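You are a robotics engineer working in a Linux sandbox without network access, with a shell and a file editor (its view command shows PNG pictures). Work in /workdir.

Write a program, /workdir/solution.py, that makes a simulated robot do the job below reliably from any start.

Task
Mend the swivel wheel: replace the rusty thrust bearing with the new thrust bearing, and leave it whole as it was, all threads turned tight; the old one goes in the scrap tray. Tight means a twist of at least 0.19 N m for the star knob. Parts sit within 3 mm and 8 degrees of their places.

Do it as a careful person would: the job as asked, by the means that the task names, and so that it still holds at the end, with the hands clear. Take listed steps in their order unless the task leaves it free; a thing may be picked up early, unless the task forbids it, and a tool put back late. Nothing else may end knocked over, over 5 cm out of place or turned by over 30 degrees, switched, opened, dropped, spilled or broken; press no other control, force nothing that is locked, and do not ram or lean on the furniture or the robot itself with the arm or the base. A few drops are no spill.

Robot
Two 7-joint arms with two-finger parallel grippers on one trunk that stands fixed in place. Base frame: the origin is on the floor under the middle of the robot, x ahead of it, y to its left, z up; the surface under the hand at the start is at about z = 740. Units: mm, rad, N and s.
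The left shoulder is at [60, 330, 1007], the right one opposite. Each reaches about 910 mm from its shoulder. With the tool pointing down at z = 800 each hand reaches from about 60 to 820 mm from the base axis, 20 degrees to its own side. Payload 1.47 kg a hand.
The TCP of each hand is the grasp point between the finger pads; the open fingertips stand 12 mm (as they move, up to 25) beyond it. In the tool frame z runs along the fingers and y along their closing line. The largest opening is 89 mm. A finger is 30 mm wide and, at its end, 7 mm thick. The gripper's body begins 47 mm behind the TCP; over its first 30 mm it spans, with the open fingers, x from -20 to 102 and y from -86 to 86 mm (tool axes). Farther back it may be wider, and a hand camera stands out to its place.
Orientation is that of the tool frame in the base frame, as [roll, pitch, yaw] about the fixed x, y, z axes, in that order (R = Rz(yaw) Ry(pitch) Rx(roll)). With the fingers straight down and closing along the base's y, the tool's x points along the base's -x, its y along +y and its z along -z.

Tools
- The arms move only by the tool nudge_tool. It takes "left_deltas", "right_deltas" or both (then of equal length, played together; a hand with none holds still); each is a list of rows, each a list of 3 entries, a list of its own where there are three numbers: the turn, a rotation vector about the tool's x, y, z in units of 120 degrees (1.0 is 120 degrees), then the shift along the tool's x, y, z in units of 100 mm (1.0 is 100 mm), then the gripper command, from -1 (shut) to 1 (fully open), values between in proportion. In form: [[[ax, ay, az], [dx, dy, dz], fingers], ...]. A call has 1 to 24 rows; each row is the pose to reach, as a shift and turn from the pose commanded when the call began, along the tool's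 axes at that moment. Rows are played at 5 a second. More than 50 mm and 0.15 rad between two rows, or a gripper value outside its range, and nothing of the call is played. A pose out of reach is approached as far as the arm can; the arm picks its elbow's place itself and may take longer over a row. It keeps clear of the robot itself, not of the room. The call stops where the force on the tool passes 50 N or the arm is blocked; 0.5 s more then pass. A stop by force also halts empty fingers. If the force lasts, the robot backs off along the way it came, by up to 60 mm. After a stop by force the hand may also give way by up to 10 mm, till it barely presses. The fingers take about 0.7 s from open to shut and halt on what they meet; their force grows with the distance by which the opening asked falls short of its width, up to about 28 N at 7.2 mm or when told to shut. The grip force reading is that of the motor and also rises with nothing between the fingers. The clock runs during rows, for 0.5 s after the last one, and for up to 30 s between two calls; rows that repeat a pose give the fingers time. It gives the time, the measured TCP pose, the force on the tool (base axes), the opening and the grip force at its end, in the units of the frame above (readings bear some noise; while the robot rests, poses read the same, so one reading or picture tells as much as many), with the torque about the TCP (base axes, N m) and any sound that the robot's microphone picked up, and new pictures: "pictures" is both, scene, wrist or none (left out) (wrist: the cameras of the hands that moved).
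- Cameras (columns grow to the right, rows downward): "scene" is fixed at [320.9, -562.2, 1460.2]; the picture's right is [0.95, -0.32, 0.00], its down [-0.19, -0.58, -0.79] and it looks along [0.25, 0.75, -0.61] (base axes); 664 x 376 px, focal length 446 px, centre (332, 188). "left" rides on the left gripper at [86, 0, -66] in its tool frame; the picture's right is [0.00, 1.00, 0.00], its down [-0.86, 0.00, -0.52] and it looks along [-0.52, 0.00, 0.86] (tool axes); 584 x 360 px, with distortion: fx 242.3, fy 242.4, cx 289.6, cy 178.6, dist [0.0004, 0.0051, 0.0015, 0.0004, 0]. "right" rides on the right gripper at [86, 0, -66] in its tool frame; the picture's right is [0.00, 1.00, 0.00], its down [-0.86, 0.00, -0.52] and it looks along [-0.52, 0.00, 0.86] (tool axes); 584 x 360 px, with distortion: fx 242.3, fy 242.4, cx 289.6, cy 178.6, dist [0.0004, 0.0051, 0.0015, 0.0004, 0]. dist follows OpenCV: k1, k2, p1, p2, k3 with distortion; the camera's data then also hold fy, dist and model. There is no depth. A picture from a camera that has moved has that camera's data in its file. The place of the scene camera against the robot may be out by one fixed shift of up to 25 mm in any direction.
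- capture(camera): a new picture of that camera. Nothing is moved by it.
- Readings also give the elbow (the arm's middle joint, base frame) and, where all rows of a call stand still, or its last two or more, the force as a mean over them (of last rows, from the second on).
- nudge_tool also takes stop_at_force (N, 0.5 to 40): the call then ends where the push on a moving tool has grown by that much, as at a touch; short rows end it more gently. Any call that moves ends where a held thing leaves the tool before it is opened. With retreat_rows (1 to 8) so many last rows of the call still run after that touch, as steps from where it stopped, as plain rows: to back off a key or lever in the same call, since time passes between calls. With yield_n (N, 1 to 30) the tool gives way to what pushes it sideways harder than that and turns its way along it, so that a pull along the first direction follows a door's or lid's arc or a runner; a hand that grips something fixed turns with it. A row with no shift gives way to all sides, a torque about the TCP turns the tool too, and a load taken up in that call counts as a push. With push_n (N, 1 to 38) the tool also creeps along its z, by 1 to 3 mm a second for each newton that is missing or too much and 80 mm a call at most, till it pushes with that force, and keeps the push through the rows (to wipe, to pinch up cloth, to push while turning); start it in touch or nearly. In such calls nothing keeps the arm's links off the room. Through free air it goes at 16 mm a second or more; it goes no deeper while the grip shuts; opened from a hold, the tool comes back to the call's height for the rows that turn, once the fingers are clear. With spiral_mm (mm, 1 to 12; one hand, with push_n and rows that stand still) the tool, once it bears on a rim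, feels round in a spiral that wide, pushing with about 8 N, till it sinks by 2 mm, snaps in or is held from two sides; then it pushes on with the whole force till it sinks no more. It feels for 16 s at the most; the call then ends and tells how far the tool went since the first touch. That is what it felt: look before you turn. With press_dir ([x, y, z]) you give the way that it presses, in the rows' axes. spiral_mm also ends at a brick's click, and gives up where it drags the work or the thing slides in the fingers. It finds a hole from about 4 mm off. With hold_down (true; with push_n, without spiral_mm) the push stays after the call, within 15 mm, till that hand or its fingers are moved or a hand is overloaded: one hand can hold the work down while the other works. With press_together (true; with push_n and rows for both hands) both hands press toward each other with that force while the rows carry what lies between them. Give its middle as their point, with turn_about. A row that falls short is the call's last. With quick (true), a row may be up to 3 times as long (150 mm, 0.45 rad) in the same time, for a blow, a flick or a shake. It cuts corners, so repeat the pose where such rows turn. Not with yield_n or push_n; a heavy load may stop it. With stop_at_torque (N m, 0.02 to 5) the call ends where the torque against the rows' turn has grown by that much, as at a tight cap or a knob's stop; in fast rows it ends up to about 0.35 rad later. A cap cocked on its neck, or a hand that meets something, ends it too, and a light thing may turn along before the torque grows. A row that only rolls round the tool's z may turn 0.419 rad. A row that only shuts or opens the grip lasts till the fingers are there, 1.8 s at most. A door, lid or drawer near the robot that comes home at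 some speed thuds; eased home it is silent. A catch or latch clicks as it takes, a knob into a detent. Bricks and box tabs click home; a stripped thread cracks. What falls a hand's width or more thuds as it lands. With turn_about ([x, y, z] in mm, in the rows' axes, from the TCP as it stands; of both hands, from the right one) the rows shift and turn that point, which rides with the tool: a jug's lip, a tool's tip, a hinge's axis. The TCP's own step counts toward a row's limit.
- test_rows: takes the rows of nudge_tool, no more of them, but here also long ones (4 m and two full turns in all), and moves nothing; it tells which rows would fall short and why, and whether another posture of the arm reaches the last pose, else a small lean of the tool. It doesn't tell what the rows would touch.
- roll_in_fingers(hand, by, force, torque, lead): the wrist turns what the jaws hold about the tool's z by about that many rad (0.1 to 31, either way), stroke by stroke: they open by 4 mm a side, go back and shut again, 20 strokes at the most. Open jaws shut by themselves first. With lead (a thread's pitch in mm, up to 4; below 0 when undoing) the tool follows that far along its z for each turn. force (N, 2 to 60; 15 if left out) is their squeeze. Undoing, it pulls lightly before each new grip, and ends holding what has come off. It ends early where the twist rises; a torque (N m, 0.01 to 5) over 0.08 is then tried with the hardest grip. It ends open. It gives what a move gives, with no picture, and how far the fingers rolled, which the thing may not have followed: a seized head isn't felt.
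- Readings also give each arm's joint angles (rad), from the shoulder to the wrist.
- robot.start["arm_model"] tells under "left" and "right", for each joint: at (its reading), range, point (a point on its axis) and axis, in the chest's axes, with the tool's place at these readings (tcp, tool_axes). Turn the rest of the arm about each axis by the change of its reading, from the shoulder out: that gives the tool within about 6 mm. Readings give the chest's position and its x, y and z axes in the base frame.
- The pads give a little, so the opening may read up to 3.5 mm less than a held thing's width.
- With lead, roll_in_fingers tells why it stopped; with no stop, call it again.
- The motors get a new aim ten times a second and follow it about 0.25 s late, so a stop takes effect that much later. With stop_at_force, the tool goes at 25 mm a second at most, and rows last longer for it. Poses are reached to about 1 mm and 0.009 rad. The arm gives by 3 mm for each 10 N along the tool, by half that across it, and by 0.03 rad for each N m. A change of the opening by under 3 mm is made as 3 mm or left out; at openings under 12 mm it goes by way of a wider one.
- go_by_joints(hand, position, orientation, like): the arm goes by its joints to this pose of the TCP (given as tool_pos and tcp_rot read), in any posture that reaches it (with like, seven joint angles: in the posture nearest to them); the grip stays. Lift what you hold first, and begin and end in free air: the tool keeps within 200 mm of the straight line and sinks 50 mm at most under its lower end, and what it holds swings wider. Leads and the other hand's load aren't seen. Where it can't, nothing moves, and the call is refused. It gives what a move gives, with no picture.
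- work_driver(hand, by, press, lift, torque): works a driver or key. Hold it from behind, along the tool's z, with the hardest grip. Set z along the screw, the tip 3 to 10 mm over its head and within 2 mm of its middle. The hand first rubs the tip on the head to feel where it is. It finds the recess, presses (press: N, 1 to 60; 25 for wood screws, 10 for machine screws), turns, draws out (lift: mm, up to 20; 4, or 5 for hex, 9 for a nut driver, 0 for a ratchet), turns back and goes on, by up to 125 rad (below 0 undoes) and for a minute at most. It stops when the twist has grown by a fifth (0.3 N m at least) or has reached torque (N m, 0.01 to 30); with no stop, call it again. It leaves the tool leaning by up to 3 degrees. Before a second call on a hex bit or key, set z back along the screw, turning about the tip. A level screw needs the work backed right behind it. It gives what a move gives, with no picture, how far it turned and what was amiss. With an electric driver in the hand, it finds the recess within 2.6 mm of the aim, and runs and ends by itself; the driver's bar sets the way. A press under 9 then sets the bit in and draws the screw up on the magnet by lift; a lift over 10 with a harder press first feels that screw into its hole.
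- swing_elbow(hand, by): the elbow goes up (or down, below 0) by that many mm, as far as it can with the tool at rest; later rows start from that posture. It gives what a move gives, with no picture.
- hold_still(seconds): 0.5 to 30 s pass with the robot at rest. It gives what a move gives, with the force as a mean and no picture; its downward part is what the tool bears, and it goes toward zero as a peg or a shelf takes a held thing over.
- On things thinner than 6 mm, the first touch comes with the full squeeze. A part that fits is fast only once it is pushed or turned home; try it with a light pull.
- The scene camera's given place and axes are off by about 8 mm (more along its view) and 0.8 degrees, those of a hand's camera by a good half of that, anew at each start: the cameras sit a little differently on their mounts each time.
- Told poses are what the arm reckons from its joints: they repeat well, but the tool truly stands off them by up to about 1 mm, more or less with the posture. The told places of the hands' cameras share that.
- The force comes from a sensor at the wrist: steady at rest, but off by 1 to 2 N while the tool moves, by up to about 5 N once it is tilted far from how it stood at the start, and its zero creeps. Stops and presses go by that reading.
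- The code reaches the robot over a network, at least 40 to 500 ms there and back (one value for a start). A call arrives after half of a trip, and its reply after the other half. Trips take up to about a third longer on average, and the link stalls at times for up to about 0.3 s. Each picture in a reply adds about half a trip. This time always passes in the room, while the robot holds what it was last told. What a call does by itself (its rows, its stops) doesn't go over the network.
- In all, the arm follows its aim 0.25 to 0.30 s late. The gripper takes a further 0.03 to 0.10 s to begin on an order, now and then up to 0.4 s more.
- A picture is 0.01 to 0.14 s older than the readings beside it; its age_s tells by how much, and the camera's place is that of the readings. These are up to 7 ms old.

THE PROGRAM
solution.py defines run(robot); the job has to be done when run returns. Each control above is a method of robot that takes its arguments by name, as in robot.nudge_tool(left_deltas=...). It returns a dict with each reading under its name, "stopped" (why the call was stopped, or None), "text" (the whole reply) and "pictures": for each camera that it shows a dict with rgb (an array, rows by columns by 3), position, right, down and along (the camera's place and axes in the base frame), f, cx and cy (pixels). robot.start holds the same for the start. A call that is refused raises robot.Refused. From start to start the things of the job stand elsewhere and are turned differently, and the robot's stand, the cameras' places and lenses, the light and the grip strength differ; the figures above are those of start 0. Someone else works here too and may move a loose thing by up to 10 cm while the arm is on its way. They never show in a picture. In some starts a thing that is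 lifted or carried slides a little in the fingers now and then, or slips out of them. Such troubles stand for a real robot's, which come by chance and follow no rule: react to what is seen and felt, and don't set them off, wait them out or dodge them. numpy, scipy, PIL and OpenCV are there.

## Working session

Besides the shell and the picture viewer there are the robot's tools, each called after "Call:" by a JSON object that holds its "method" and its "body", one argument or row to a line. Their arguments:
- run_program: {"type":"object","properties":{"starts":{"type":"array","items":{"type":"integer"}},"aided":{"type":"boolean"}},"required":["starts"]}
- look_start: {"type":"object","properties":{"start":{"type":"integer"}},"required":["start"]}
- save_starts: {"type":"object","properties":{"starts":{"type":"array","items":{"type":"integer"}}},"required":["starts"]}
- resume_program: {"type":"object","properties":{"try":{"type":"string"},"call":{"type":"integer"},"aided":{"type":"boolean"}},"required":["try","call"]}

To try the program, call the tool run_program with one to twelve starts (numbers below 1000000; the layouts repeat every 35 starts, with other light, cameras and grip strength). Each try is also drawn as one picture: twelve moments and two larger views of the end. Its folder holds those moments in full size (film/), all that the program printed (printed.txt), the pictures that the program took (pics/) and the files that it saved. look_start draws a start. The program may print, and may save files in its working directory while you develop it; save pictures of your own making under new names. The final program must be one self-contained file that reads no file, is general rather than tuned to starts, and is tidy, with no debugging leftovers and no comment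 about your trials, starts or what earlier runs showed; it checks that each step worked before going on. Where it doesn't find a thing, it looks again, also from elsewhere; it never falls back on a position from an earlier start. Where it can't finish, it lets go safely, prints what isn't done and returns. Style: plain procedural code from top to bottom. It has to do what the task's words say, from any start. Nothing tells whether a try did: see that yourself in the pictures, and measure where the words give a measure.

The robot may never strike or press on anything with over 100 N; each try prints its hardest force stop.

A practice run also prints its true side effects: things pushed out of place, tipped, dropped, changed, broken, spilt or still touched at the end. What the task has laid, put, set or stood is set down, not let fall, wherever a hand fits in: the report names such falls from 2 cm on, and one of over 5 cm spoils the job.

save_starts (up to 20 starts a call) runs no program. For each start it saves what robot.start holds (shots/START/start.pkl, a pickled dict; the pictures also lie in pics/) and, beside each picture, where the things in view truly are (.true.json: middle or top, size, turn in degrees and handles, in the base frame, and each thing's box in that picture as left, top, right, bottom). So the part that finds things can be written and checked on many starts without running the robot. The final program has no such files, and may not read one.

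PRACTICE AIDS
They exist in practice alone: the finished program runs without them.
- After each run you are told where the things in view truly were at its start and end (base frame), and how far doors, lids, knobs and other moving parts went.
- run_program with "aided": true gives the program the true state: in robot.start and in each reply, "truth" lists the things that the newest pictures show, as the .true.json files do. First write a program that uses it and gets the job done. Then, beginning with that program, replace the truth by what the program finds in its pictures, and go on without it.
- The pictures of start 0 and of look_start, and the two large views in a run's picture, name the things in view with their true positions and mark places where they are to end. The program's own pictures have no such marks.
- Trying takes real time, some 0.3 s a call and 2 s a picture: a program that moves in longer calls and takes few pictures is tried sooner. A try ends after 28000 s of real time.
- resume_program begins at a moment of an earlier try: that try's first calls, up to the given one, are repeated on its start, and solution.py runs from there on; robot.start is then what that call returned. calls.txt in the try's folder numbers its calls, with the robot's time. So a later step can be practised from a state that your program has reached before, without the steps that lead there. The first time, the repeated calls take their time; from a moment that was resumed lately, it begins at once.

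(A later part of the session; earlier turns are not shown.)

```bash
cd /workdir && sed -n 960,1420p main.py
```

```text
    spin = max(spins(bracket),
               key=lambda way: sum(likeness(view, bracket, (way, seat), np.zeros((1, 3)))[0] for view in views))
    (rotation, _), bracket_share = fit([(view, bracket) for view in views], (spin, seat), [1, 1, 1, 0.003, 0.003, 0.2])
    if share < 0.45 or bracket_share < 0.3:
        return False
    job["stack"] = turn(UP, heading(rotation[:, 0])), origin
    for name in ("rusty bearing", "bracket", "collar", "knob"):
        note(name, pose if name == "knob" else (job["stack"][0], origin + SEATS[name] * UP))
    return True


def find_stack():
    pictures = job["robot"].start["pictures"]
    job["first views"] = [make_view(pictures[camera], told_camera(pictures[camera])) for camera in sorted(pictures)]
    views = list(job["first views"])
    for x, y in ((330, 60), (420, 250), (420, -80)):
        guess = guess_stack(views)
        job["main"] = min(SIDES, key=lambda hand: np.linalg.norm(guess - job["shoulders"][hand]) + 10 * SIDES[hand])
        if not job["mounts"]:
            job["hand"] = next(hand for hand in SIDES if hand != job["main"])
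        use(job["main"])
        try:
            if measure_stack(guess):
                return
        except OutOfReach as mishap:
            print(f"Trying again: {mishap}.")
        move(np.array([x, SIDES[job["hand"]] * y, 1120, 0.3 * SIDES[job["hand"]], 0]))
        views.append(look())
    raise Stuck("the swivel wheel isn't to be seen")


# ---------------------------------------------------------------- planning


def grip_lines(name):
    """The directions along which the fingers can shut on a thing, each with the points that they meet."""
    model, pose = THINGS[name], job["places"][name]
    corners = placed(model["corners"], pose)
    if name == "bracket":
        lines = [(pose[0][:, 1], corners), (pose[0][:, 0], placed(model["hulls"][0], pose))]
    elif abs(pose[0][2, 2]) < 0.95:
        lines = [(unit(np.cross(UP, pose[0][:, 2])), corners), (pose[0][:, 2], corners)]
    else:
        angles = heading(pose[0][:, 0]) + np.arange(5) * 2 * np.pi / 5 if name == "knob" else YAWS[:12]
        lines = [(turn(UP, angle)[:, 0], corners) for angle in angles]
    return [(sign * line, body) for line, body in lines for sign in (1, -1) if abs(line[2]) < 0.35]


def by_ends(hold):
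    """Whether the fingers shut along the load's axis, so that no lean of the hand stands it up."""
    return abs(hold[0][1, 2]) > 0.5


def upright_lean(hold):
    """The lean of the hand at which its load stands upright."""
    return 0.0 if by_ends(hold) else np.arctan2(-hold[0][0, 2], -hold[0][2, 2])


def plan_pick(name, goal, margin=6):
    """The best grip on a thing: hand, stance, opening, width, and the thing's pose in the tool frame."""
    model, pose = THINGS[name], job["places"][name]
    heights, wide = height_map(margin), height_map(16, skip=name)
    floor = placed(model["corners"], pose)[:, 2].min()
    lift_off = job["stack"][1][2] + STEM_TOP + 11 - floor if on_stem(name) else 45
    # Where room is short, a thing that stands level may be taken by its upper part.
    least_depth = -2.5 if margin <= 2 and abs(pose[0][2, 2]) > 0.95 else 1.2
    best = {}
    for number, (line, body) in enumerate(grip_lines(name)):
        across = unit(line * [1, 1, 0])
        width, yaw = np.ptp(body @ across), heading(across) - np.pi / 2
        middle = placed(model["middle"] * ([1, 0, 1] if len(body) < len(model["corners"]) else 1), pose)
        middle += across * ((body @ across).min() + width / 2 - middle @ across)
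        straighten = turn_onto(line, across)
        gripped = straighten @ pose[0], middle + straighten @ (pose[1] - middle)
        opening = min(89, width + 6 + 2 * margin)
        points, reach = cloud(gripper_hulls(opening)), tip_reach(width)
        for lean, ahead in lattice(LEANS, np.arange(-12, 13, 2), [0])[:, :2]:
            if margin > 2 and ahead and lean * ahead <= 0:
                continue
            axes = pose_of([0, 0, 0, yaw, lean])[0]
            tip = middle - 9 * UP + ahead * np.cross(across, UP)
            hand_points = placed(points, (axes, tip - reach * axes[:, 2]))
            lift = max(0, 2 + rise(heights, hand_points), 2 + floor - tip[2] + 15 * abs(np.sin(lean)))
            stance = np.r_[tip - reach * axes[:, 2] + lift * UP, yaw, lean]
            sideways, _, depth = (tip + lift * UP - middle) @ axes
            if depth < least_depth or abs(sideways) > 12.8:
                continue
            bite = min(depth, 14 - abs(sideways), 7)
            hold = chained(inverse(pose_of(stance)), gripped)
            left_over = abs(upright_lean(hold) - np.clip(upright_lean(hold), min(LEANS), max(LEANS)))
            cost = -3 * bite + 5 * abs(lean) + 0.1 * abs(ahead) + 40 * left_over + 100 * by_ends(hold)
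            cost += 3 * (rise(wide, hand_points + lift * UP) > 0) + 4 * (width < 35 and name == "bracket")
            for hand in [job["main"]] if on_stem(name) else SIDES:
                total = cost + strain(hand, stance) + strain(hand, stance + RAISE * lift_off) + effort(hand, stance)
                key = hand, lean, number if name == "bracket" else by_ends(hold)
                if total < best.get(key, (np.inf,))[0]:
                    best[key] = total, hand, stance, opening, width, hold
    options = [option[1:] for option in sorted(best.values(), key=lambda option: option[0])]
    if not options and margin > 2:
        return plan_pick(name, goal, 2)
    if not options:
        raise Mishap(f"there is no room to take the {name}")
    direct = (option for option in options if goal == "table" or plan_put(option[0], name, *option[3:], goal))
    return next(direct, options[0])


def free_spots():
    """Places on the table with room all round, which both hands reach."""
    table = job["stack"][1][2] + TABLE
    spots = lattice(np.arange(300, 700, 10), np.arange(-220, 221, 20), [table])
    spots = spots[height_map(70)[cells(spots)] < table + 1]
    for taken in job["taken spots"]:
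        spots = spots[np.linalg.norm(spots - taken, axis=1) > 70]
    spans = np.max([np.linalg.norm((spots - shoulder)[:, :2], axis=1) for shoulder in job["shoulders"].values()], 0)
    cost = np.linalg.norm(spots - job["stack"][1], axis=1) + 3 * np.maximum(0, spans - 680)
    return spots[np.argsort(cost)[:4]]


def plan_put(hand, name, width, hold, goal):
    """Where a load goes down: the spot, the stance at which it lands, the lowest one, and the one above."""
    model, upright = THINGS[name], upright_lean(hold)
    lean, yaws, tilts = np.clip(upright, min(LEANS) - 0.1, max(LEANS) + 0.1), YAWS, (0, 0.15, -0.15, 0.3, -0.3)
    if goal != "table" and (abs(lean - upright) > 0.01 or by_ends(hold)):
        return None
    if goal == "stem":
        if hand != job["main"] or (name == "knob" and abs(upright) > 0.12):
            return None
        spots, tilts = [job["stack"][1] + (STEM_TOP - 1 if name == "knob" else SEATS[name]) * UP], [0]
        if name == "knob":
            yaws = [bearing_from_shoulder(hand, spots[0]) - 0.8]
        if name == "bracket":
            yaws = [heading(job["stack"][0][:, 0]) - heading((pose_of([0, 0, 0, 0, lean])[0] @ hold[0])[:, 0])]
    else:
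        spots = [job["places"]["tray"][1] + 4 * UP] if goal == "tray" else free_spots()
    heights, wide = height_map(6, skip=name), height_map(16, skip=name)
    points, load = cloud(gripper_hulls(width + 14)), placed(cloud(model["hulls"]), hold)
    anchor = hold[1] if goal == "stem" else placed(model["middle"], hold)
    options = []
    for (rank, yaw, tilt) in lattice(range(len(spots)), yaws, tilts):
        spot, axes = spots[int(rank)], pose_of([0, 0, 0, yaw, lean + tilt])[0]
        landing = np.r_[spot - axes @ anchor, yaw, lean + tilt]
        landing[2] = spot[2] - (placed(model["corners"], hold) @ axes[2]).min()
        hand_points = placed(points, pose_of(landing))
        hand_lift = rise(heights, hand_points) + 1 + tip_reach(width) - tip_reach(width + 14)
        hover = landing + RAISE * max(14 if goal == "stem" else 45, 11 + rise(heights, placed(load, pose_of(landing))))
        cost = strain(hand, landing) + strain(hand, hover) + effort(hand, landing) + 2 * rank + 40 * abs(tilt)
        cost += max(0, hand_lift) + 3 * (rise(wide, hand_points) > max(0, hand_lift))
        if hand_lift < 16 and cost < np.inf:
            options.append((cost, spot, landing, landing + RAISE * max(-6, hand_lift), hover))
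    return min(options, key=lambda option: option[0])[1:] if options else None


# ---------------------------------------------------------------- the work


def take_hold(name, hold):
    job["held"], job["hold"], job["least width"] = name, hold, min(19, reading("grip_width") - 4)
    job["openings"][job["hand"]] = 0
    del job["places"][name]


def let_go():
    name, job["held"] = job["held"], None
    if name:
        note(name, chained(tool_pose(), job["hold"]))
    set_opening(min(89, max(44, float(reading("grip_width")) + 14)))


def confirm(name):
    """See the thing from where the hand is, or else go and find it."""
    view = look()
    if not (see_on_stem if on_stem(name) else see_unmoved)(view, name):
        find(name)


def pick(name, goal):
    for _ in range(6):
        hand, stance, opening, width, hold = plan_pick(name, goal)
        use(hand)
        job["openings"][hand] = opening
        travel(stance + 45 * RAISE)
        confirm(name)
        if reached(name, goal):
            return
        hand, stance, opening, width, hold = plan_pick(name, goal)
        if hand == job["hand"] and is_near(stance + 45 * RAISE):
            break
    else:
        raise Mishap(f"the {name} doesn't stay in one place")
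    job["openings"][hand] = opening
    move(stance + 40 * RAISE)
    if move(stance, step=4, touch=7):
        raise Mishap(f"the fingers met something on the way to the {name}")
    hold = chained(inverse(tool_pose()), chained(pose_of(stance), hold))
    set_opening(0)
    if abs(reading("grip_width") - width) > 6:
        raise Mishap(f"the fingers missed the {name}")
    take_hold(name, hold)
    if not lift_clear():
        move(stance, step=3, touch=10)
        let_go()
        raise Mishap(f"the {name} sticks")
    look()


def mid_roll():
    """The yaw over the stem at which the wrist can roll far either way."""
    return bearing_from_shoulder(job["hand"], job["stack"][1]) + np.pi


def reach_for_knob():
    """Bring the open fingers round the knob on the stem."""
    use(job["main"])
    job["openings"][job["hand"]] = 64
    start, height = present_stance(), job["places"]["knob"][1][2] + 35
    yaw = start[3] if is_near(np.r_[job["stack"][1][:2], start[2:]]) else mid_roll()
    stance = np.r_[job["stack"][1][:2], height, yaw, 0]
    travel(stance + 24 * RAISE)
    if move(stance, step=4, touch=7):
        raise Mishap("the fingers met something on the way to the knob")


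def roll_knob(direction, torque):
    """Turn the knob stroke by stroke till the wrist tells why it can go no further."""
    for _ in range(6):
        move(np.r_[job["stack"][1][:2], present_stance()[2:4], 0])
        stopped = order("roll_in_fingers", hand=job["hand"], by=31 * direction, force=25, torque=torque,
                        lead=THREAD_PITCH * direction)
        if stopped:
            return stopped
    return "it turns on and on"


def unscrew():
    reach_for_knob()
    hold = chained(inverse(tool_pose()), job["places"]["knob"])
    stopped = roll_knob(-1, 0.8)
    if "come off" not in stopped:
        raise Mishap(f"the knob didn't come off: {stopped}")
    take_hold("knob", hold)
    if not lift_clear(10):
        let_go()
        raise Mishap("the knob is still on its thread")
    look()


def start_thread(unloaded):
    """Give the knob most of a turn under a light push, and tell by a light pull whether it has caught."""
    about = (job["hold"][1] * [1, 1, 0]).tolist()
    axis = tool_pose()[0].T @ -UP
    for _ in range(2):
        play([(axis * angle, (0, 0, 0)) for angle in np.linspace(0, 2.2, 18)[1:]], push_n=5, turn_about=about)
    for _ in range(9):
        play([((0, 0, 0), (0, 0, -1.0))] * 3)
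        if reading("contact_force")[2] < unloaded - 2.5:
            play([((0, 0, 0), (0, 0, 0.8))])
            return True
    return False


def slip_over_stem(name, landing, lowest):
    """Lead a ring or tube over the stem's tip and shoulder, feeling for the hole where it catches."""
    top = landing + RAISE * (STEM_TOP - SEATS[name])
    move(top + 8 * RAISE)
    move(top + 3 * RAISE)
    if move(top - 9 * RAISE, step=1.5, touch=3) or move(top - 21 * RAISE, step=1.5, touch=10):
        stand_still(push_n=6, spiral_mm=4, press_dir=(-UP @ tool_pose()[0]).tolist())
        if present_stance()[2] < top[2] - 15:
            move(np.r_[top[:2], present_stance()[2], top[3:]], step=1, touch=8)
        else:
            lowest = np.r_[present_stance()[:2], lowest[2:]]
    if top[2] - 6 > present_stance()[2] > lowest[2]:
        move(lowest, step=2, touch=8)
    return present_stance()[2] < max(landing[2], lowest[2]) + 6


def lower(name, goal, landing, lowest, hover):
    """Take the load down from above its place, and tell whether it can be let go there."""
    if goal == "stem" and name != "knob":
        return slip_over_stem(name, landing, lowest)
    unloaded = reading("contact_force")[2]
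    move(hover - 5 * RAISE)
    move(np.maximum(landing + 8 * RAISE, lowest), step=5, touch=4)
    touched = move(lowest, step=1.5, touch=3)
    landed = present_stance()[2] < max(landing[2], lowest[2]) + 6
    return landed and (goal != "stem" or touched and start_thread(unloaded))


def put(name, goal):
    """Set the load down at its goal or, where that can't be done from this grip, on the table."""
    nudges = [(0, 0), (0, 0), (1.5, 1.5), (-1.5, -1.5)] if name == "knob" else [(0, 0), (0, 0)]
    tray_found = False
    for _ in range(14):
        width = float(reading("grip_width"))
        if goal != "table" and not (nudges and plan_put(job["hand"], name, width, job["hold"], goal)):
            goal = "table"
        plan = plan_put(job["hand"], name, width, job["hold"], goal)
        if not plan:
            break
        travel(plan[3])
        view = look()
        if goal == "tray" and not see_unmoved(view, "tray") and not tray_found:
            find("tray")
            tray_found = True
        plan = plan_put(job["hand"], name, width, job["hold"], goal)
        if not plan or not is_near(np.r_[plan[3][:2], present_stance()[2], plan[3][3:]]):
            continue
        spot, stances = plan[0], np.array(plan[1:])
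        if goal == "stem":
            stances[:, :2] += nudges.pop(0)
        if lower(name, goal, *stances):
            job["fallen"] = False
            let_go()
            lift_clear(24 if name == "knob" and goal == "stem" else 45)
            if goal == "tray":
                confirm("tray")
            confirm(name)
            return
        if goal == "table":
            job["taken spots"].append(spot)
        if not lift_clear(5):
            let_go()
            raise Mishap(f"the {name} sticks")
        look(knocked=True)
    raise Mishap(f"there is nowhere to put the {name}")


def reached(name, goal):
    if name not in job["places"]:
        return False
    rotation, origin = job["places"][name]
    height = origin[2] - job["stack"][1][2]
    if goal == "stem":
        askew = name == "bracket" and abs(wrap(heading(rotation[:, 0]) - heading(job["stack"][0][:, 0]))) > 0.08
        return on_stem(name) and not askew and (name == "knob" or height < SEATS[name] + 2.5)
    if in_tray(job["traces"][name]):
        return goal == "tray" and not job["fallen"]
    return goal == "table" and rotation[2, 2] > 0.97 and height < BOARD + 4


def back_off():
    """After a mishap: open an empty hand, and draw straight up."""
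    try:
        if not job["held"]:
            let_go()
        lift_clear(20)
    except Mishap as mishap:
        print(mishap)


def transfer(name, goal):
    """Bring a part to the table, the tray or the stem, whatever befalls it on the way."""
    unsure = job["fallen"] = False
    for _ in range(14):
        try:
            for thing in reversed(THINGS):
                if thing != job["held"] and (thing not in job["places"] or unsure and thing == name):
                    find(thing)
            if not job["held"]:
                if reached(name, goal):
                    return
                if name == "knob" and on_stem(name):
                    unscrew()
                else:
                    pick(name, goal)
            if job["held"]:
                put(name, goal)
            unsure = False
        except Mishap as mishap:
            print(f"Trying again: {mishap}.")
            back_off()
            unsure, job["fallen"] = True, isinstance(mishap, Slip)
    if not reached(name, goal):
        raise Stuck(f"the {name} couldn't be brought to the {goal}")


def feels_tight():
    """Grip the knob and twist on in small steps, till the wrist reads the torque that is wanted."""
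    move(np.r_[job["stack"][1][:2], present_stance()[2], mid_roll(), 0])
    unloaded = reading("wrist_torque")[2]
    set_opening(0)
    twist = 0.0
    for _ in range(12):
        play([((0, 0, 0.02), (0, 0, 0))] * 3)
        twist = reading("wrist_torque")[2] - unloaded
        if twist > TIGHT:
            break
    set_opening(64)
    return twist > TIGHT


def tighten():
    for _ in range(4):
        try:
            transfer("knob", "stem")
            reach_for_knob()
            roll_knob(1, TIGHT)
            tight = feels_tight()
            lift_clear(24)
            confirm("knob")
            if tight and on_stem("knob") and job["places"]["knob"][1][2] < job["stack"][1][2] + SEATS["knob"] + 2.5:
                return
        except Mishap as mishap:
            print(f"Trying again: {mishap}.")
            back_off()
    raise Stuck("the knob isn't tight on its seat")


def withdraw():
    """Set down whatever is still held, and take the hand out of the way."""
    try:
        if job["held"]:
            travel(np.r_[free_spots()[0] + 90 * UP, present_stance()[3:]])
            move(present_stance() - 90 * RAISE, step=2, touch=4)
            let_go()
            lift_clear()
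        if job["stack"]:
            travel(rest_stance(job["hand"]))
    except Mishap as mishap:
        print(f"The hand isn't clear: {mishap}.")


def run(robot):
    start = robot.start
    chest = np.array(start["chest axes"]).T, np.array(start["chest position"])
    shoulders = {hand: placed(np.array(start["arm_model"][hand]["point"][0]), chest) for hand in SIDES}
    job.clear()
    job.update({"robot": robot, "now": start, "shoulders": shoulders, "hand": "left", "mounts": {},
                "openings": {hand: 89 for hand in SIDES}, "held": None, "fallen": False, "stack": None,
                "places": {}, "traces": {}, "taken spots": [], "missed stances": []})
    steps = [("knob", "table"), ("collar", "table"), ("bracket", "table"), ("rusty bearing", "tray"),
             ("new bearing", "stem"), ("bracket", "stem"), ("collar", "stem"), ("knob", "stem")]
    try:
        find_stack()
        while steps:
            transfer(*steps[0])
            steps.pop(0)
        tighten()
        print("The new bearing is in, the knob is tight, and the rusty bearing is in the tray.")
    except (Mishap, Stuck) as trouble:
        left = [f"{name} to the {goal}" for name, goal in steps] + ["tightening the knob"]
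        print(f"Stopped: {trouble}. Not done: {', '.join(left)}.")
    withdraw()
```

```bash
cd /workdir && sed -n 40,160p runs/026_start374/calls.txt | tr '\n' ';' ; echo; cat dbg.py; cat mk.sh
```

```text
40 83.2 s nudge_tool;41 84.3 s nudge_tool;42 153.5 s roll_in_fingers;43 155.1 s nudge_tool;44 217.4 s roll_in_fingers;45 219.1 s nudge_tool;46 281.7 s roll_in_fingers;47 282.9 s nudge_tool;48 304.8 s roll_in_fingers;49 306.1 s nudge_tool;50 308.1 s nudge_tool;51 309.6 s nudge_tool;52 310.8 s nudge_tool;53 312.7 s nudge_tool;54 314.9 s nudge_tool;55 316.0 s nudge_tool;56 330.4 s roll_in_fingers;57 331.7 s nudge_tool;58 333.6 s nudge_tool;59 335.2 s nudge_tool;60 336.5 s nudge_tool;61 338.3 s nudge_tool;62 340.6 s nudge_tool;63 341.8 s nudge_tool;64 354.8 s roll_in_fingers;65 356.2 s nudge_tool;66 358.2 s nudge_tool;67 359.8 s nudge_tool;68 360.9 s nudge_tool;69 362.8 s nudge_tool;70 365.1 s nudge_tool;71 366.3 s nudge_tool;72 379.6 s roll_in_fingers;73 381.0 s nudge_tool;74 382.9 s nudge_tool;75 384.5 s nudge_tool;76 385.7 s nudge_tool;77 387.7 s nudge_tool;78 390.0 s nudge_tool;79 391.3 s nudge_tool;80 407.4 s roll_in_fingers;81 408.7 s nudge_tool;82 410.6 s nudge_tool;83 412.3 s nudge_tool;84 413.6 s nudge_tool;85 415.4 s nudge_tool;86 417.9 s nudge_tool;87 419.0 s nudge_tool;88 434.9 s roll_in_fingers;89 436.3 s nudge_tool;90 438.4 s nudge_tool;91 440.1 s nudge_tool;92 441.3 s nudge_tool;93 443.1 s nudge_tool;94 445.5 s nudge_tool;95 446.6 s nudge_tool;96 459.8 s roll_in_fingers;97 461.1 s nudge_tool;98 463.1 s nudge_tool;99 464.9 s nudge_tool;100 466.1 s nudge_tool;101 467.9 s nudge_tool;102 470.2 s nudge_tool;103 471.3 s nudge_tool;104 487.4 s roll_in_fingers;105 488.6 s nudge_tool;106 490.6 s nudge_tool;107 492.3 s nudge_tool;108 493.6 s nudge_tool;109 495.4 s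 nudge_tool;110 497.8 s nudge_tool;111 499.0 s nudge_tool;112 515.0 s roll_in_fingers;113 516.4 s nudge_tool;114 518.4 s nudge_tool;115 519.9 s nudge_tool;116 521.0 s nudge_tool;117 523.0 s nudge_tool;118 525.3 s nudge_tool;119 526.5 s nudge_tool;120 542.5 s roll_in_fingers;121 543.8 s nudge_tool;122 545.7 s nudge_tool;123 547.4 s nudge_tool;124 548.6 s nudge_tool;125 550.3 s nudge_tool;126 552.7 s nudge_tool;127 553.9 s nudge_tool;128 568.2 s roll_in_fingers;129 569.5 s nudge_tool;130 571.5 s nudge_tool;131 573.0 s nudge_tool;132 574.1 s nudge_tool;133 575.9 s nudge_tool;134 578.2 s nudge_tool;135 579.4 s nudge_tool;136 592.3 s roll_in_fingers;137 593.6 s nudge_tool;138 595.5 s nudge_tool;139 597.1 s nudge_tool;140 598.2 s nudge_tool;141 600.0 s nudge_tool;142 602.4 s nudge_tool;143 603.6 s nudge_tool;144 616.8 s roll_in_fingers;145 618.1 s nudge_tool;146 620.1 s nudge_tool;147 621.7 s nudge_tool;148 622.8 s nudge_tool;149 624.5 s nudge_tool;150 626.8 s nudge_tool;151 627.9 s nudge_tool;152 650.3 s roll_in_fingers;153 651.6 s nudge_tool;154 653.6 s nudge_tool;155 657.9 s nudge_tool;


# ======== debug tail
import pickle as _pk, copy as _cp, time as _tm, traceback as _tb
np.set_printoptions(precision=1, suppress=True, linewidth=220)
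_D = {"n": 0, "truth": {}, "rec": [], "f": None, "depth": 0, "pic": None}
_NAMES = {"rusty bearing": "rusty thrust bearing", "new bearing": "new thrust bearing", "collar": "height collar",
          "bracket": "swivel bracket", "knob": "star knob", "tray": "scrap tray"}


def _log(*a):
    if _D["f"]:
        print(f"{_D['n']:3d} {job['now']['time']:6.1f}", "  " * _D["depth"] + " ".join(str(x) for x in a), file=_D["f"], flush=True)


def _st(s):
    return f"[{s[0]:.1f} {s[1]:.1f} {s[2]:.1f} y{np.degrees(s[3]):.0f} l{s[4]:.2f}]"


def _centre(name, pose):
    c = placed(THINGS[name]["corners"], pose)
    return (c.min(0) + c.max(0)) / 2


def _err(name, pose):
    t = _D["truth"].get(_NAMES[name])
    tilt = np.degrees(np.arccos(np.clip(pose[0][2, 2], -1, 1)))
    s = f"at {_centre(name, pose)} tilt {tilt:.0f}"
    return s + (f" ERR {_centre(name, pose) - t['centre']} ttilt {t.get('tilt')}" if t else "")


class _Proxy:
    def __init__(self, robot):
        self._r, self.start, self.Refused = robot, robot.start, robot.Refused

    def __getattr__(self, control):
        def call(**k):
            try:
                r = getattr(self._r, control)(**k)
            except self._r.Refused as e:
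                _log("REFUSED", control, e)
                raise
            _D["n"] += 1
            if r.get("truth"):
                _D["truth"] = {t["name"]: t for t in r["truth"]}
            if r.get("pictures"):
                _D["pic"] = (_D["n"], list(r["pictures"])[0])
            if "time" in r:
                job["now"] = r
                o = {a: b for a, b in k.items() if not a.endswith("deltas")}
                n = len(k.get("left_deltas") or k.get("right_deltas") or [])
                _log(".", job["hand"][0], "" if control == "nudge_tool" else control, n, o or "", _st(present_stance()), "w", reading("grip_width"),
                     "F", reading("contact_force"), "q", reading("joint angles")[:6], f"Tz {reading('wrist_torque')[2]:.2f}", ("STOP " + r["stopped"]) if r["stopped"] else "",
                     ("SOUND " + str(r["sound"])) if r.get("sound") else "")
                extra = [l for l in r["text"].split("\n") if not l.startswith(("left_", "right_", "chest", "time"))]
                if any(w in r["text"] for w in ("thud", "click", "crack", "short")) or control == "roll_in_fingers":
                    _log("  TEXT", " | ".join(extra)[:400])
            return r
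        return call


def _state():
    s = {k: _cp.deepcopy(v) for k, v in job.items() if k not in ("robot", "now") and not k.startswith("first")}
    s["now"] = {k: v for k, v in job["now"].items() if k not in ("pictures", "text", "arm_model")}
    return s


def _wrap(fname, before=None, after=None, record=False):
    inner = globals()[fname]

    def outer(*a, **k):
        if record:
            _D["rec"].append({"f": fname, "args": [x for x in a if isinstance(x, (str, bool, np.ndarray))], "nviews": len(a[0]) if isinstance(a[0], list) else 0, "job": _state(), "pic": _D["pic"], "truth": _D["truth"]})
        if before:
            _log(fname, before(*a, **k))
        _D["depth"] += bool(before)
        t0 = _tm.process_time()
        try:
            r = inner(*a, **k)
        except (Mishap, Stuck) as e:
            _log("!!", fname, e)
            raise
        finally:
            _D["depth"] -= bool(before)
        if after:
            _log("=", fname, after(r, *a, **k), f"({_tm.process_time() - t0:.1f}s)")
        return r
    globals()[fname] = outer


def _colour(view, name, pose):
    return colour_share(view, THINGS[name], pose)


_seek = seek


def seek(*a, **k):
    r = _seek(*a, **k)
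    _D.setdefault("shares", []).append(round(r[1], 2))
    return r


def _shares():
    return _D.pop("shares", [])


_wrap("accept", after=lambda r, v, n, p, s, l: f"{n} {r} x{len(v)} share {s:.2f} col {np.mean([_colour(w, n, p) for w in v]):.2f} {'' if r else _err(n, p)}")
_wrap("note", after=lambda r, n, p: f"{n} {_err(n, p)} {_shares()[-4:]}")
_wrap("measure_hold", record=True, after=lambda r, v, k: f"{job['held']} {_shares()} mid {placed(THINGS[job['held']]['middle'], job['hold'])} up {upright_lean(job['hold']):.2f} "
      + _err(job["held"], chained(tool_pose(), job["hold"])))
_wrap("see_loose", record=True)
_wrap("see_unmoved", record=True)
_wrap("see_on_stem", record=True)
_wrap("calibrate", before=lambda: job["hand"], after=lambda r: job["mounts"][job["hand"]][1])
_wrap("measure_stack", before=lambda g: g, after=lambda r, g: (r, _shares(), job["stack"] and (job["stack"][1], round(np.degrees(heading(job["stack"][0][:, 0])), 1), _err("knob", job["places"]["knob"]))))
_wrap("plan_pick", after=lambda r, n, g, *m: f"{n} {r[0]} {_st(r[1])} w {r[3]:.1f} {m}")
for _f in ("find", "transfer", "pick", "put"):
    _wrap(_f, before=lambda *a: a)
for _f in ("unscrew", "tighten", "withdraw", "back_off", "let_go"):
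    _wrap(_f, before=lambda *a: "")
for _f in ("start_thread", "feels_tight"):
    _wrap(_f, before=lambda *a: "", after=lambda r, *a: r)
_run = run


def run(robot):
    _D.update(n=0, rec=[], f=open("log.txt", "w"), depth=0, truth={t["name"]: t for t in robot.start.get("truth") or []})
    try:
        _run(_Proxy(robot))
    except Exception:
        _log(_tb.format_exc())
        raise
    finally:
        _pk.dump(_D["rec"], open("rec.pkl", "wb"))
        _D["f"].close()
cd /workdir && cat main.py dbg.py > solution.py && python3 -c "import solution" && echo built
```

```bash
cd /workdir && cat > probe374.py <<'EOF'
import numpy as np
def show(tag, r):
    print(tag, r["time"], "pos", r["left_tool_pos"], "rot", r["left_tcp_rot"], "F", r["left_contact_force"], "T", r["left_wrist_torque"], "w", r["left_grip_width"], "q", r["left_joint angles"], "STOP", r.get("stopped"))
    print("   ", " | ".join(l for l in r.get("text", "").split("\n") if not l.startswith(("left_", "right_", "chest", "time")))[:500])
    for t in r.get("truth") or []:
        if "knob" in t["name"]:
            print("    truth", t)
def run(robot):
    show("start", robot.start)
    for i in range(4):
        r = robot.roll_in_fingers(hand="left", by=-31, force=25, torque=0.8, lead=-1.75)
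        show("roll", r)
        g = r["left_grip_width"] / 44.5 - 1
        if r["stopped"] and "come off" in r["stopped"]:
            g = -1
        r = robot.nudge_tool(left_deltas=[[[0,0,0],[0,0,0],float(np.clip(g,-1,1))]], pictures="both")
        show("pic", r)
        if g == -1:
            break
EOF
cp probe374.py solution.py; ls runs/026_start374/pics | head -50
```

```text
000_left.json
000_left.png
000_right.json
000_right.png
000_scene.json
000_scene.png
006_left.json
006_left.png
008_left.json
008_left.png
011_left.json
011_left.png
014_left.json
014_left.png
017_left.json
017_left.png
020_left.json
020_left.png
025_left.json
025_left.png
034_left.json
034_left.png
042_left.json
042_left.png
047_left.json
047_left.png
068_left.json
068_left.png
077_left.json
077_left.png
086_left.json
086_left.png
095_left.json
095_left.png
104_left.json
104_left.png
113_left.json
113_left.png
122_left.json
122_left.png
131_left.json
131_left.png
140_left.json
140_left.png
149_left.json
149_left.png
158_left.json
158_left.png
166_left.json
166_left.png
```

Call:
{"method": "resume_program", "body": {
  "try": "026_start374",
  "call": 47,
  "aided": true
}}

```text
start 374: the program ran to its end; ended at 352 s after 8 calls; force stops 0; side effects: none; picture: runs/027_start374/film.png
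truly, at the start (base frame, mm): new thrust bearing middle [551.0, 193.0, 758.0], turned 15.0 degrees; swivel bracket middle [625.0, 65.0, 898.0], turned -90.0 degrees; height collar middle [625.0, 50.0, 925.0], turned -90.0 degrees; star knob middle [625.0, 50.0, 945.0], turned -90.0 degrees; rusty thrust bearing middle [625.0, 50.0, 871.0], turned -90.0 degrees; scrap top [625.0, -175.0, 756.0], turned -90.0 degrees; swivel wheel fork middle [625.0, 18.0, 848.0], turned -90.0 degrees
truly, at the end (base frame, mm): new thrust bearing middle [551.0, 193.0, 758.0], turned 16.0 degrees; swivel bracket middle [624.0, 65.0, 898.0], turned -90.0 degrees; height collar middle [624.0, 50.0, 925.0], turned -90.0 degrees; star knob middle [625.0, 50.0, 956.0], turned 70.0 degrees; rusty thrust bearing middle [624.0, 50.0, 871.0], turned -90.0 degrees; scrap top [625.0, -175.0, 756.0], turned -90.0 degrees; swivel wheel fork middle [625.0, 18.0, 848.0], turned -89.0 degrees; swivel wheel kit board middle [665.0, 50.0, 800.0], turned -90.0 degrees; scrap tray middle [625.0, -175.0, 766.0], turned -90.0 degrees; swivel wheel leaflet middle [966.0, 49.0, 873.0], turned -88.0 degrees
.1, -0.4] T [0.03, -0.1, 0.0] w 67.2 q [0.405, 0.574, 0.084, 1.206, -0.045, 1.363, 0.483] STOP the twist at the wrist rose to the torque asked for
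    fingers rolled: -0.471 | strokes: 2 | stopped: the twist at the wrist rose to the torque asked for
    truth {'name': 'star knob', 'centre': [625.0, 50.0, 956.0], 'size': [46.0, 44.0, 26.0], 'yaw': 69.0, 'tilt': 0, 'foot_top_z': [942.0, 969.0]}
pic 321.7 pos [624.2, 50.0, 982.4] rot [-3.142, 0.002, -0.002] F [-0.6, 0.2, -0.5] T [-0.01, -0.1, 0.0] w 67.2 q [0.405, 0.574, 0.084, 1.206, -0.045, 1.363, 0.483] STOP None
    left joints allow a turn about the tool's z of: [3.84, -2.793]
    truth {'name': 'star knob', 'centre': [625.0, 50.0, 956.0], 'size': [46.0, 44.0, 26.0], 'yaw': 69.0, 'tilt': 0, 'foot_top_z': [942.0, 969.0]}
roll 334.9 pos [624.1, 49.8, 982.4] rot [-3.14, 0.002, 0.126] F [-0.3, -0.6, -0.4] T [0.1, -0.05, 0.01] w 65.6 q [0.419, 0.574, 0.065, 1.206, -0.035, 1.365, 0.606] STOP the twist at the wrist rose to the torque asked for
    fingers rolled: -0.035 | strokes: 2 | stopped: the twist at the wrist rose to the torque asked for
    truth {'name': 'star knob', 'centre': [625.0, 50.0, 956.0], 'size': [46.0, 44.0, 26.0], 'yaw': 66.0, 'tilt': 0, 'foot_top_z': [942.0, 969.0]}
pic 336.1 pos [624.1, 49.8, 982.4] rot [-3.14, 0.002, 0.126] F [-0.3, -0.5, -0.4] T [0.08, -0.05, 0.02] w 65.6 q [0.419, 0.574, 0.065, 1.206, -0.035, 1.365, 0.606] STOP None
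    left joints allow a turn about the tool's z of: [3.84, -2.618]
    truth {'name': 'star knob', 'centre': [625.0, 50.0, 956.0], 'size': [46.0, 44.0, 26.0], 'yaw': 66.0, 'tilt': 0, 'foot_top_z': [942.0, 969.0]}
roll 350.7 pos [624.1, 49.5, 982.9] rot [-3.141, 0.005, 0.627] F [-0.2, -0.6, -0.3] T [0.09, -0.05, 0.01] w 68.0 q [0.469, 0.574, -0.016, 1.204, 0.012, 1.365, 1.082] STOP the twist at the wrist rose to the torque asked for
    fingers rolled: -0.471 | strokes: 2 | stopped: the twist at the wrist rose to the torque asked for
    truth {'name': 'star knob', 'centre': [625.0, 50.0, 956.0], 'size': [46.0, 44.0, 26.0], 'yaw': 70.0, 'tilt': 0, 'foot_top_z': [942.0, 969.0]}
pic 351.9 pos [624.1, 49.5, 982.9] rot [-3.141, 0.005, 0.627] F [-0.3, -0.5, -0.1] T [0.08, -0.05, 0.0] w 68.0 q [0.469, 0.574, -0.016, 1.204, 0.012, 1.365, 1.082] STOP None
    left joints allow a turn about the tool's z of: [4.363, -2.094]
    truth {'name': 'star knob', 'centre': [625.0, 50.0, 956.0], 'size': [46.0, 44.0, 26.0], 'yaw': 70.0, 'tilt': 0, 'foot_top_z': [942.0, 969.0]}
```

```bash
cd /workdir && cat runs/027_start374/printed.txt | cut -c1-330 | head -12; grep -h -A1 "roll_in_fingers.*'by': -31" runs/023_*/log.txt | grep TEXT | sed 's/^.*TEXT//' | awk -F'|' '{print $1,$2,$3}' | sort | uniq -c | sort -k1,1nr | head -40
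cat > probe374.py <<'EOF'
import numpy as np
def show(tag, r):
    print(tag, r["time"], "pos", r["left_tool_pos"], "rot", r["left_tcp_rot"], "F", r["left_contact_force"], "T", r["left_wrist_torque"], "w", r["left_grip_width"], "STOP", r.get("stopped"), r.get("sound"))
    for t in r.get("truth") or []:
        if "knob" in t["name"]:
            print("    truth", t["centre"], t["yaw"], t["tilt"])
def run(robot):
    show("start", robot.start)
    Z=[0,0,0]
    show("shut", robot.nudge_tool(left_deltas=[[Z,Z,-1]], pictures="both"))
    for i in range(8):
        r = robot.nudge_tool(left_deltas=[[Z,[0,0,-0.015],-1]]*3, pictures="scene" if i % 2 else "none")
        show("up", r)
        if r["left_contact_force"][2] < -14: break
EOF
cp probe374.py solution.py
```

```text
start 282.9 pos [624.2, 49.8, 981.4] rot [3.14, 0.002, 2.334] F [-0.3, -0.1, -0.1] T [0.03, -0.06, 0.01] w 63.6 q [0.654, 0.585, -0.293, 1.215, 0.162, 1.361, 2.709] STOP None
    left joints allow a turn about the tool's z of: [6.109, -0.349]
    truth {'name': 'star knob', 'centre': [625.0, 50.0, 956.0], 'size': [46.0, 44.0, 26.0], 'yaw': 69.0, 'tilt': 0, 'foot_top_z': [942.0, 969.0]}
roll 304.8 pos [624.2, 50.1, 982.1] rot [-3.14, 0.0, -0.498] F [-0.2, 0.0, -0.5] T [0.01, -0.04, 0.0] w 66.4 q [0.353, 0.578, 0.164, 1.208, -0.093, 1.363, 0.012] STOP the twist at the wrist rose to the torque asked for
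    fingers rolled: -0.279 | strokes: 2 | stopped: the twist at the wrist rose to the torque asked for
    truth {'name': 'star knob', 'centre': [625.0, 50.0, 956.0], 'size': [46.0, 44.0, 26.0], 'yaw': 67.0, 'tilt': 0, 'foot_top_z': [942.0, 969.0]}
pic 305.9 pos [624.2, 50.1, 982.1] rot [-3.14, 0.0, -0.498] F [-0.4, -0.4, -0.4] T [0.07, -0.07, 0.0] w 66.4 q [0.353, 0.578, 0.164, 1.208, -0.093, 1.363, 0.012] STOP None
    left joints allow a turn about the tool's z of: [3.316, -3.316]
    truth {'name': 'star knob', 'centre': [625.0, 50.0, 956.0], 'size': [46.0, 44.0, 26.0], 'yaw': 67.0, 'tilt': 0, 'foot_top_z': [942.0, 969.0]}
roll 320.5 pos [624.2, 49.9, 982.4] rot [-3.142, 0.002, -0.002] F [-0.6, -0.1, -0.4] T [0.03, -0.1, 0.0] w 67.2 q [0.405, 0.574, 0.084, 1.206, -0.045, 1.363, 0.483] STOP the twist at the wrist rose to the torque asked for
    fingers rolled: -0.471 | strokes: 2 | stopped: the twist at the wrist rose to the torque asked for
    truth {'name': 'star knob', 'centre': [625.0, 50.0, 956.0], 'size': [46.0, 44.0, 26.0], 'yaw': 69.0, 'tilt': 0, 'foot_top_z': [942.0, 969.0]}
      8  fingers rolled: -12.566   strokes: 5   stopped: it has come off its thread and is still held
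      6  fingers rolled: -12.566   strokes: 5 
      5  fingers rolled: -15.533   strokes: 6 
      4  fingers rolled: -15.359   strokes: 6 
      3  fingers rolled: -12.217   strokes: 5 
      3  fingers rolled: -12.392   strokes: 5   stopped: it has come off its thread and is still held
      2  fingers rolled: -12.741   strokes: 5 
      2  fingers rolled: -15.882   strokes: 6 
      1  fingers rolled: -12.392   strokes: 5 
      1  fingers rolled: -15.708   strokes: 6 
      1  fingers rolled: -9.774   strokes: 4   stopped: it has come off its thread and is still held
```

Call:
{"method": "resume_program", "body": {
  "try": "026_start374",
  "call": 48,
  "aided": true
}}

```text
start 374: the program ran to its end; ended at 321 s after 9 calls; force stops 0; side effects: ca knob is still touched; picture: runs/028_start374/film.png
truly, at the start (base frame, mm): new thrust bearing middle [551.0, 193.0, 758.0], turned 15.0 degrees; swivel bracket middle [625.0, 65.0, 898.0], turned -90.0 degrees; height collar middle [625.0, 50.0, 925.0], turned -90.0 degrees; star knob middle [625.0, 50.0, 945.0], turned -90.0 degrees; rusty thrust bearing middle [625.0, 50.0, 871.0], turned -90.0 degrees; scrap top [625.0, -175.0, 756.0], turned -90.0 degrees; swivel wheel fork middle [625.0, 18.0, 848.0], turned -90.0 degrees
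truly, at the end (base frame, mm): new thrust bearing middle [551.0, 193.0, 758.0], turned 16.0 degrees; swivel bracket middle [624.0, 65.0, 898.0], turned -90.0 degrees; height collar middle [624.0, 50.0, 925.0], turned -90.0 degrees; star knob middle [624.0, 50.0, 968.0], turned 68.0 degrees; rusty thrust bearing middle [624.0, 50.0, 871.0], turned -90.0 degrees; scrap top [625.0, -175.0, 756.0], turned -90.0 degrees; swivel wheel fork middle [625.0, 18.0, 848.0], turned -89.0 degrees; swivel wheel kit board middle [665.0, 50.0, 800.0], turned -90.0 degrees; scrap tray middle [625.0, -175.0, 766.0], turned -90.0 degrees; swivel wheel leaflet middle [966.0, 49.0, 873.0], turned -88.0 degrees
start 304.8 pos [625.0, 49.7, 982.1] rot [-3.141, 0.0, -0.513] F [0.2, -0.3, -0.2] T [0.06, 0.02, 0.01] w 66.4 STOP the twist at the wrist rose to the torque asked for None
    truth [625.0, 50.0, 956.0] 68.0 0
shut 306.6 pos [625.1, 49.7, 982.2] rot [-3.141, 0.0, -0.515] F [-0.1, -0.1, -0.4] T [0.01, -0.03, 0.0] w 45.6 STOP None None
    truth [625.0, 50.0, 956.0] 68.0 0
up 308.5 pos [625.1, 49.7, 982.2] rot [-3.141, 0.0, -0.515] F [0.2, -0.7, -2.5] T [0.08, -0.01, 0.0] w 45.6 STOP None None
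    truth [625.0, 50.0, 956.0] 68.0 0
up 310.1 pos [625.1, 49.7, 985.6] rot [-3.141, 0.0, -0.515] F [0.0, -0.2, -0.7] T [0.03, -0.01, 0.01] w 45.6 STOP None None
    truth [625.0, 50.0, 959.0] 68.0 0
up 311.8 pos [624.7, 49.7, 986.5] rot [-3.141, 0.0, -0.515] F [0.1, -0.1, -0.7] T [0.03, 0.01, 0.01] w 45.6 STOP None None
    truth [625.0, 50.0, 960.0] 68.0 0
up 313.5 pos [624.9, 49.6, 988.4] rot [-3.141, 0.0, -0.515] F [0.0, -0.3, -0.9] T [0.07, 0.0, 0.01] w 45.6 STOP None None
    truth [625.0, 50.0, 961.0] 68.0 0
up 315.2 pos [625.0, 49.9, 989.8] rot [-3.141, 0.0, -0.515] F [0.4, -0.4, -1.1] T [0.07, 0.05, 0.01] w 45.6 STOP None None
    truth [625.0, 50.0, 963.0] 68.0 0
up 316.7 pos [624.8, 49.8, 991.4] rot [-3.141, 0.0, -0.515] F [-0.2, -0.1, -0.7] T [0.02, -0.03, 0.0] w 45.6 STOP None None
    truth [625.0, 50.0, 965.0] 68.0 0
up 318.5 pos [624.7, 50.1, 992.7] rot [-3.141, 0.0, -0.515] F [0.1, -0.2, -0.8] T [0.03, 0.0, 0.0] w 45.6 STOP None None
    truth [624.0, 50.0, 966.0] 68.0 0
up 320.0 pos [624.6, 50.0, 994.6] rot [-3.141, 0.0, -0.515] F [0.0, -0.3, -1.0] T [0.05, -0.01, 0.01] w 45.6 STOP None None
    truth [624.0, 50.0, 968.0] 68.0 0
```

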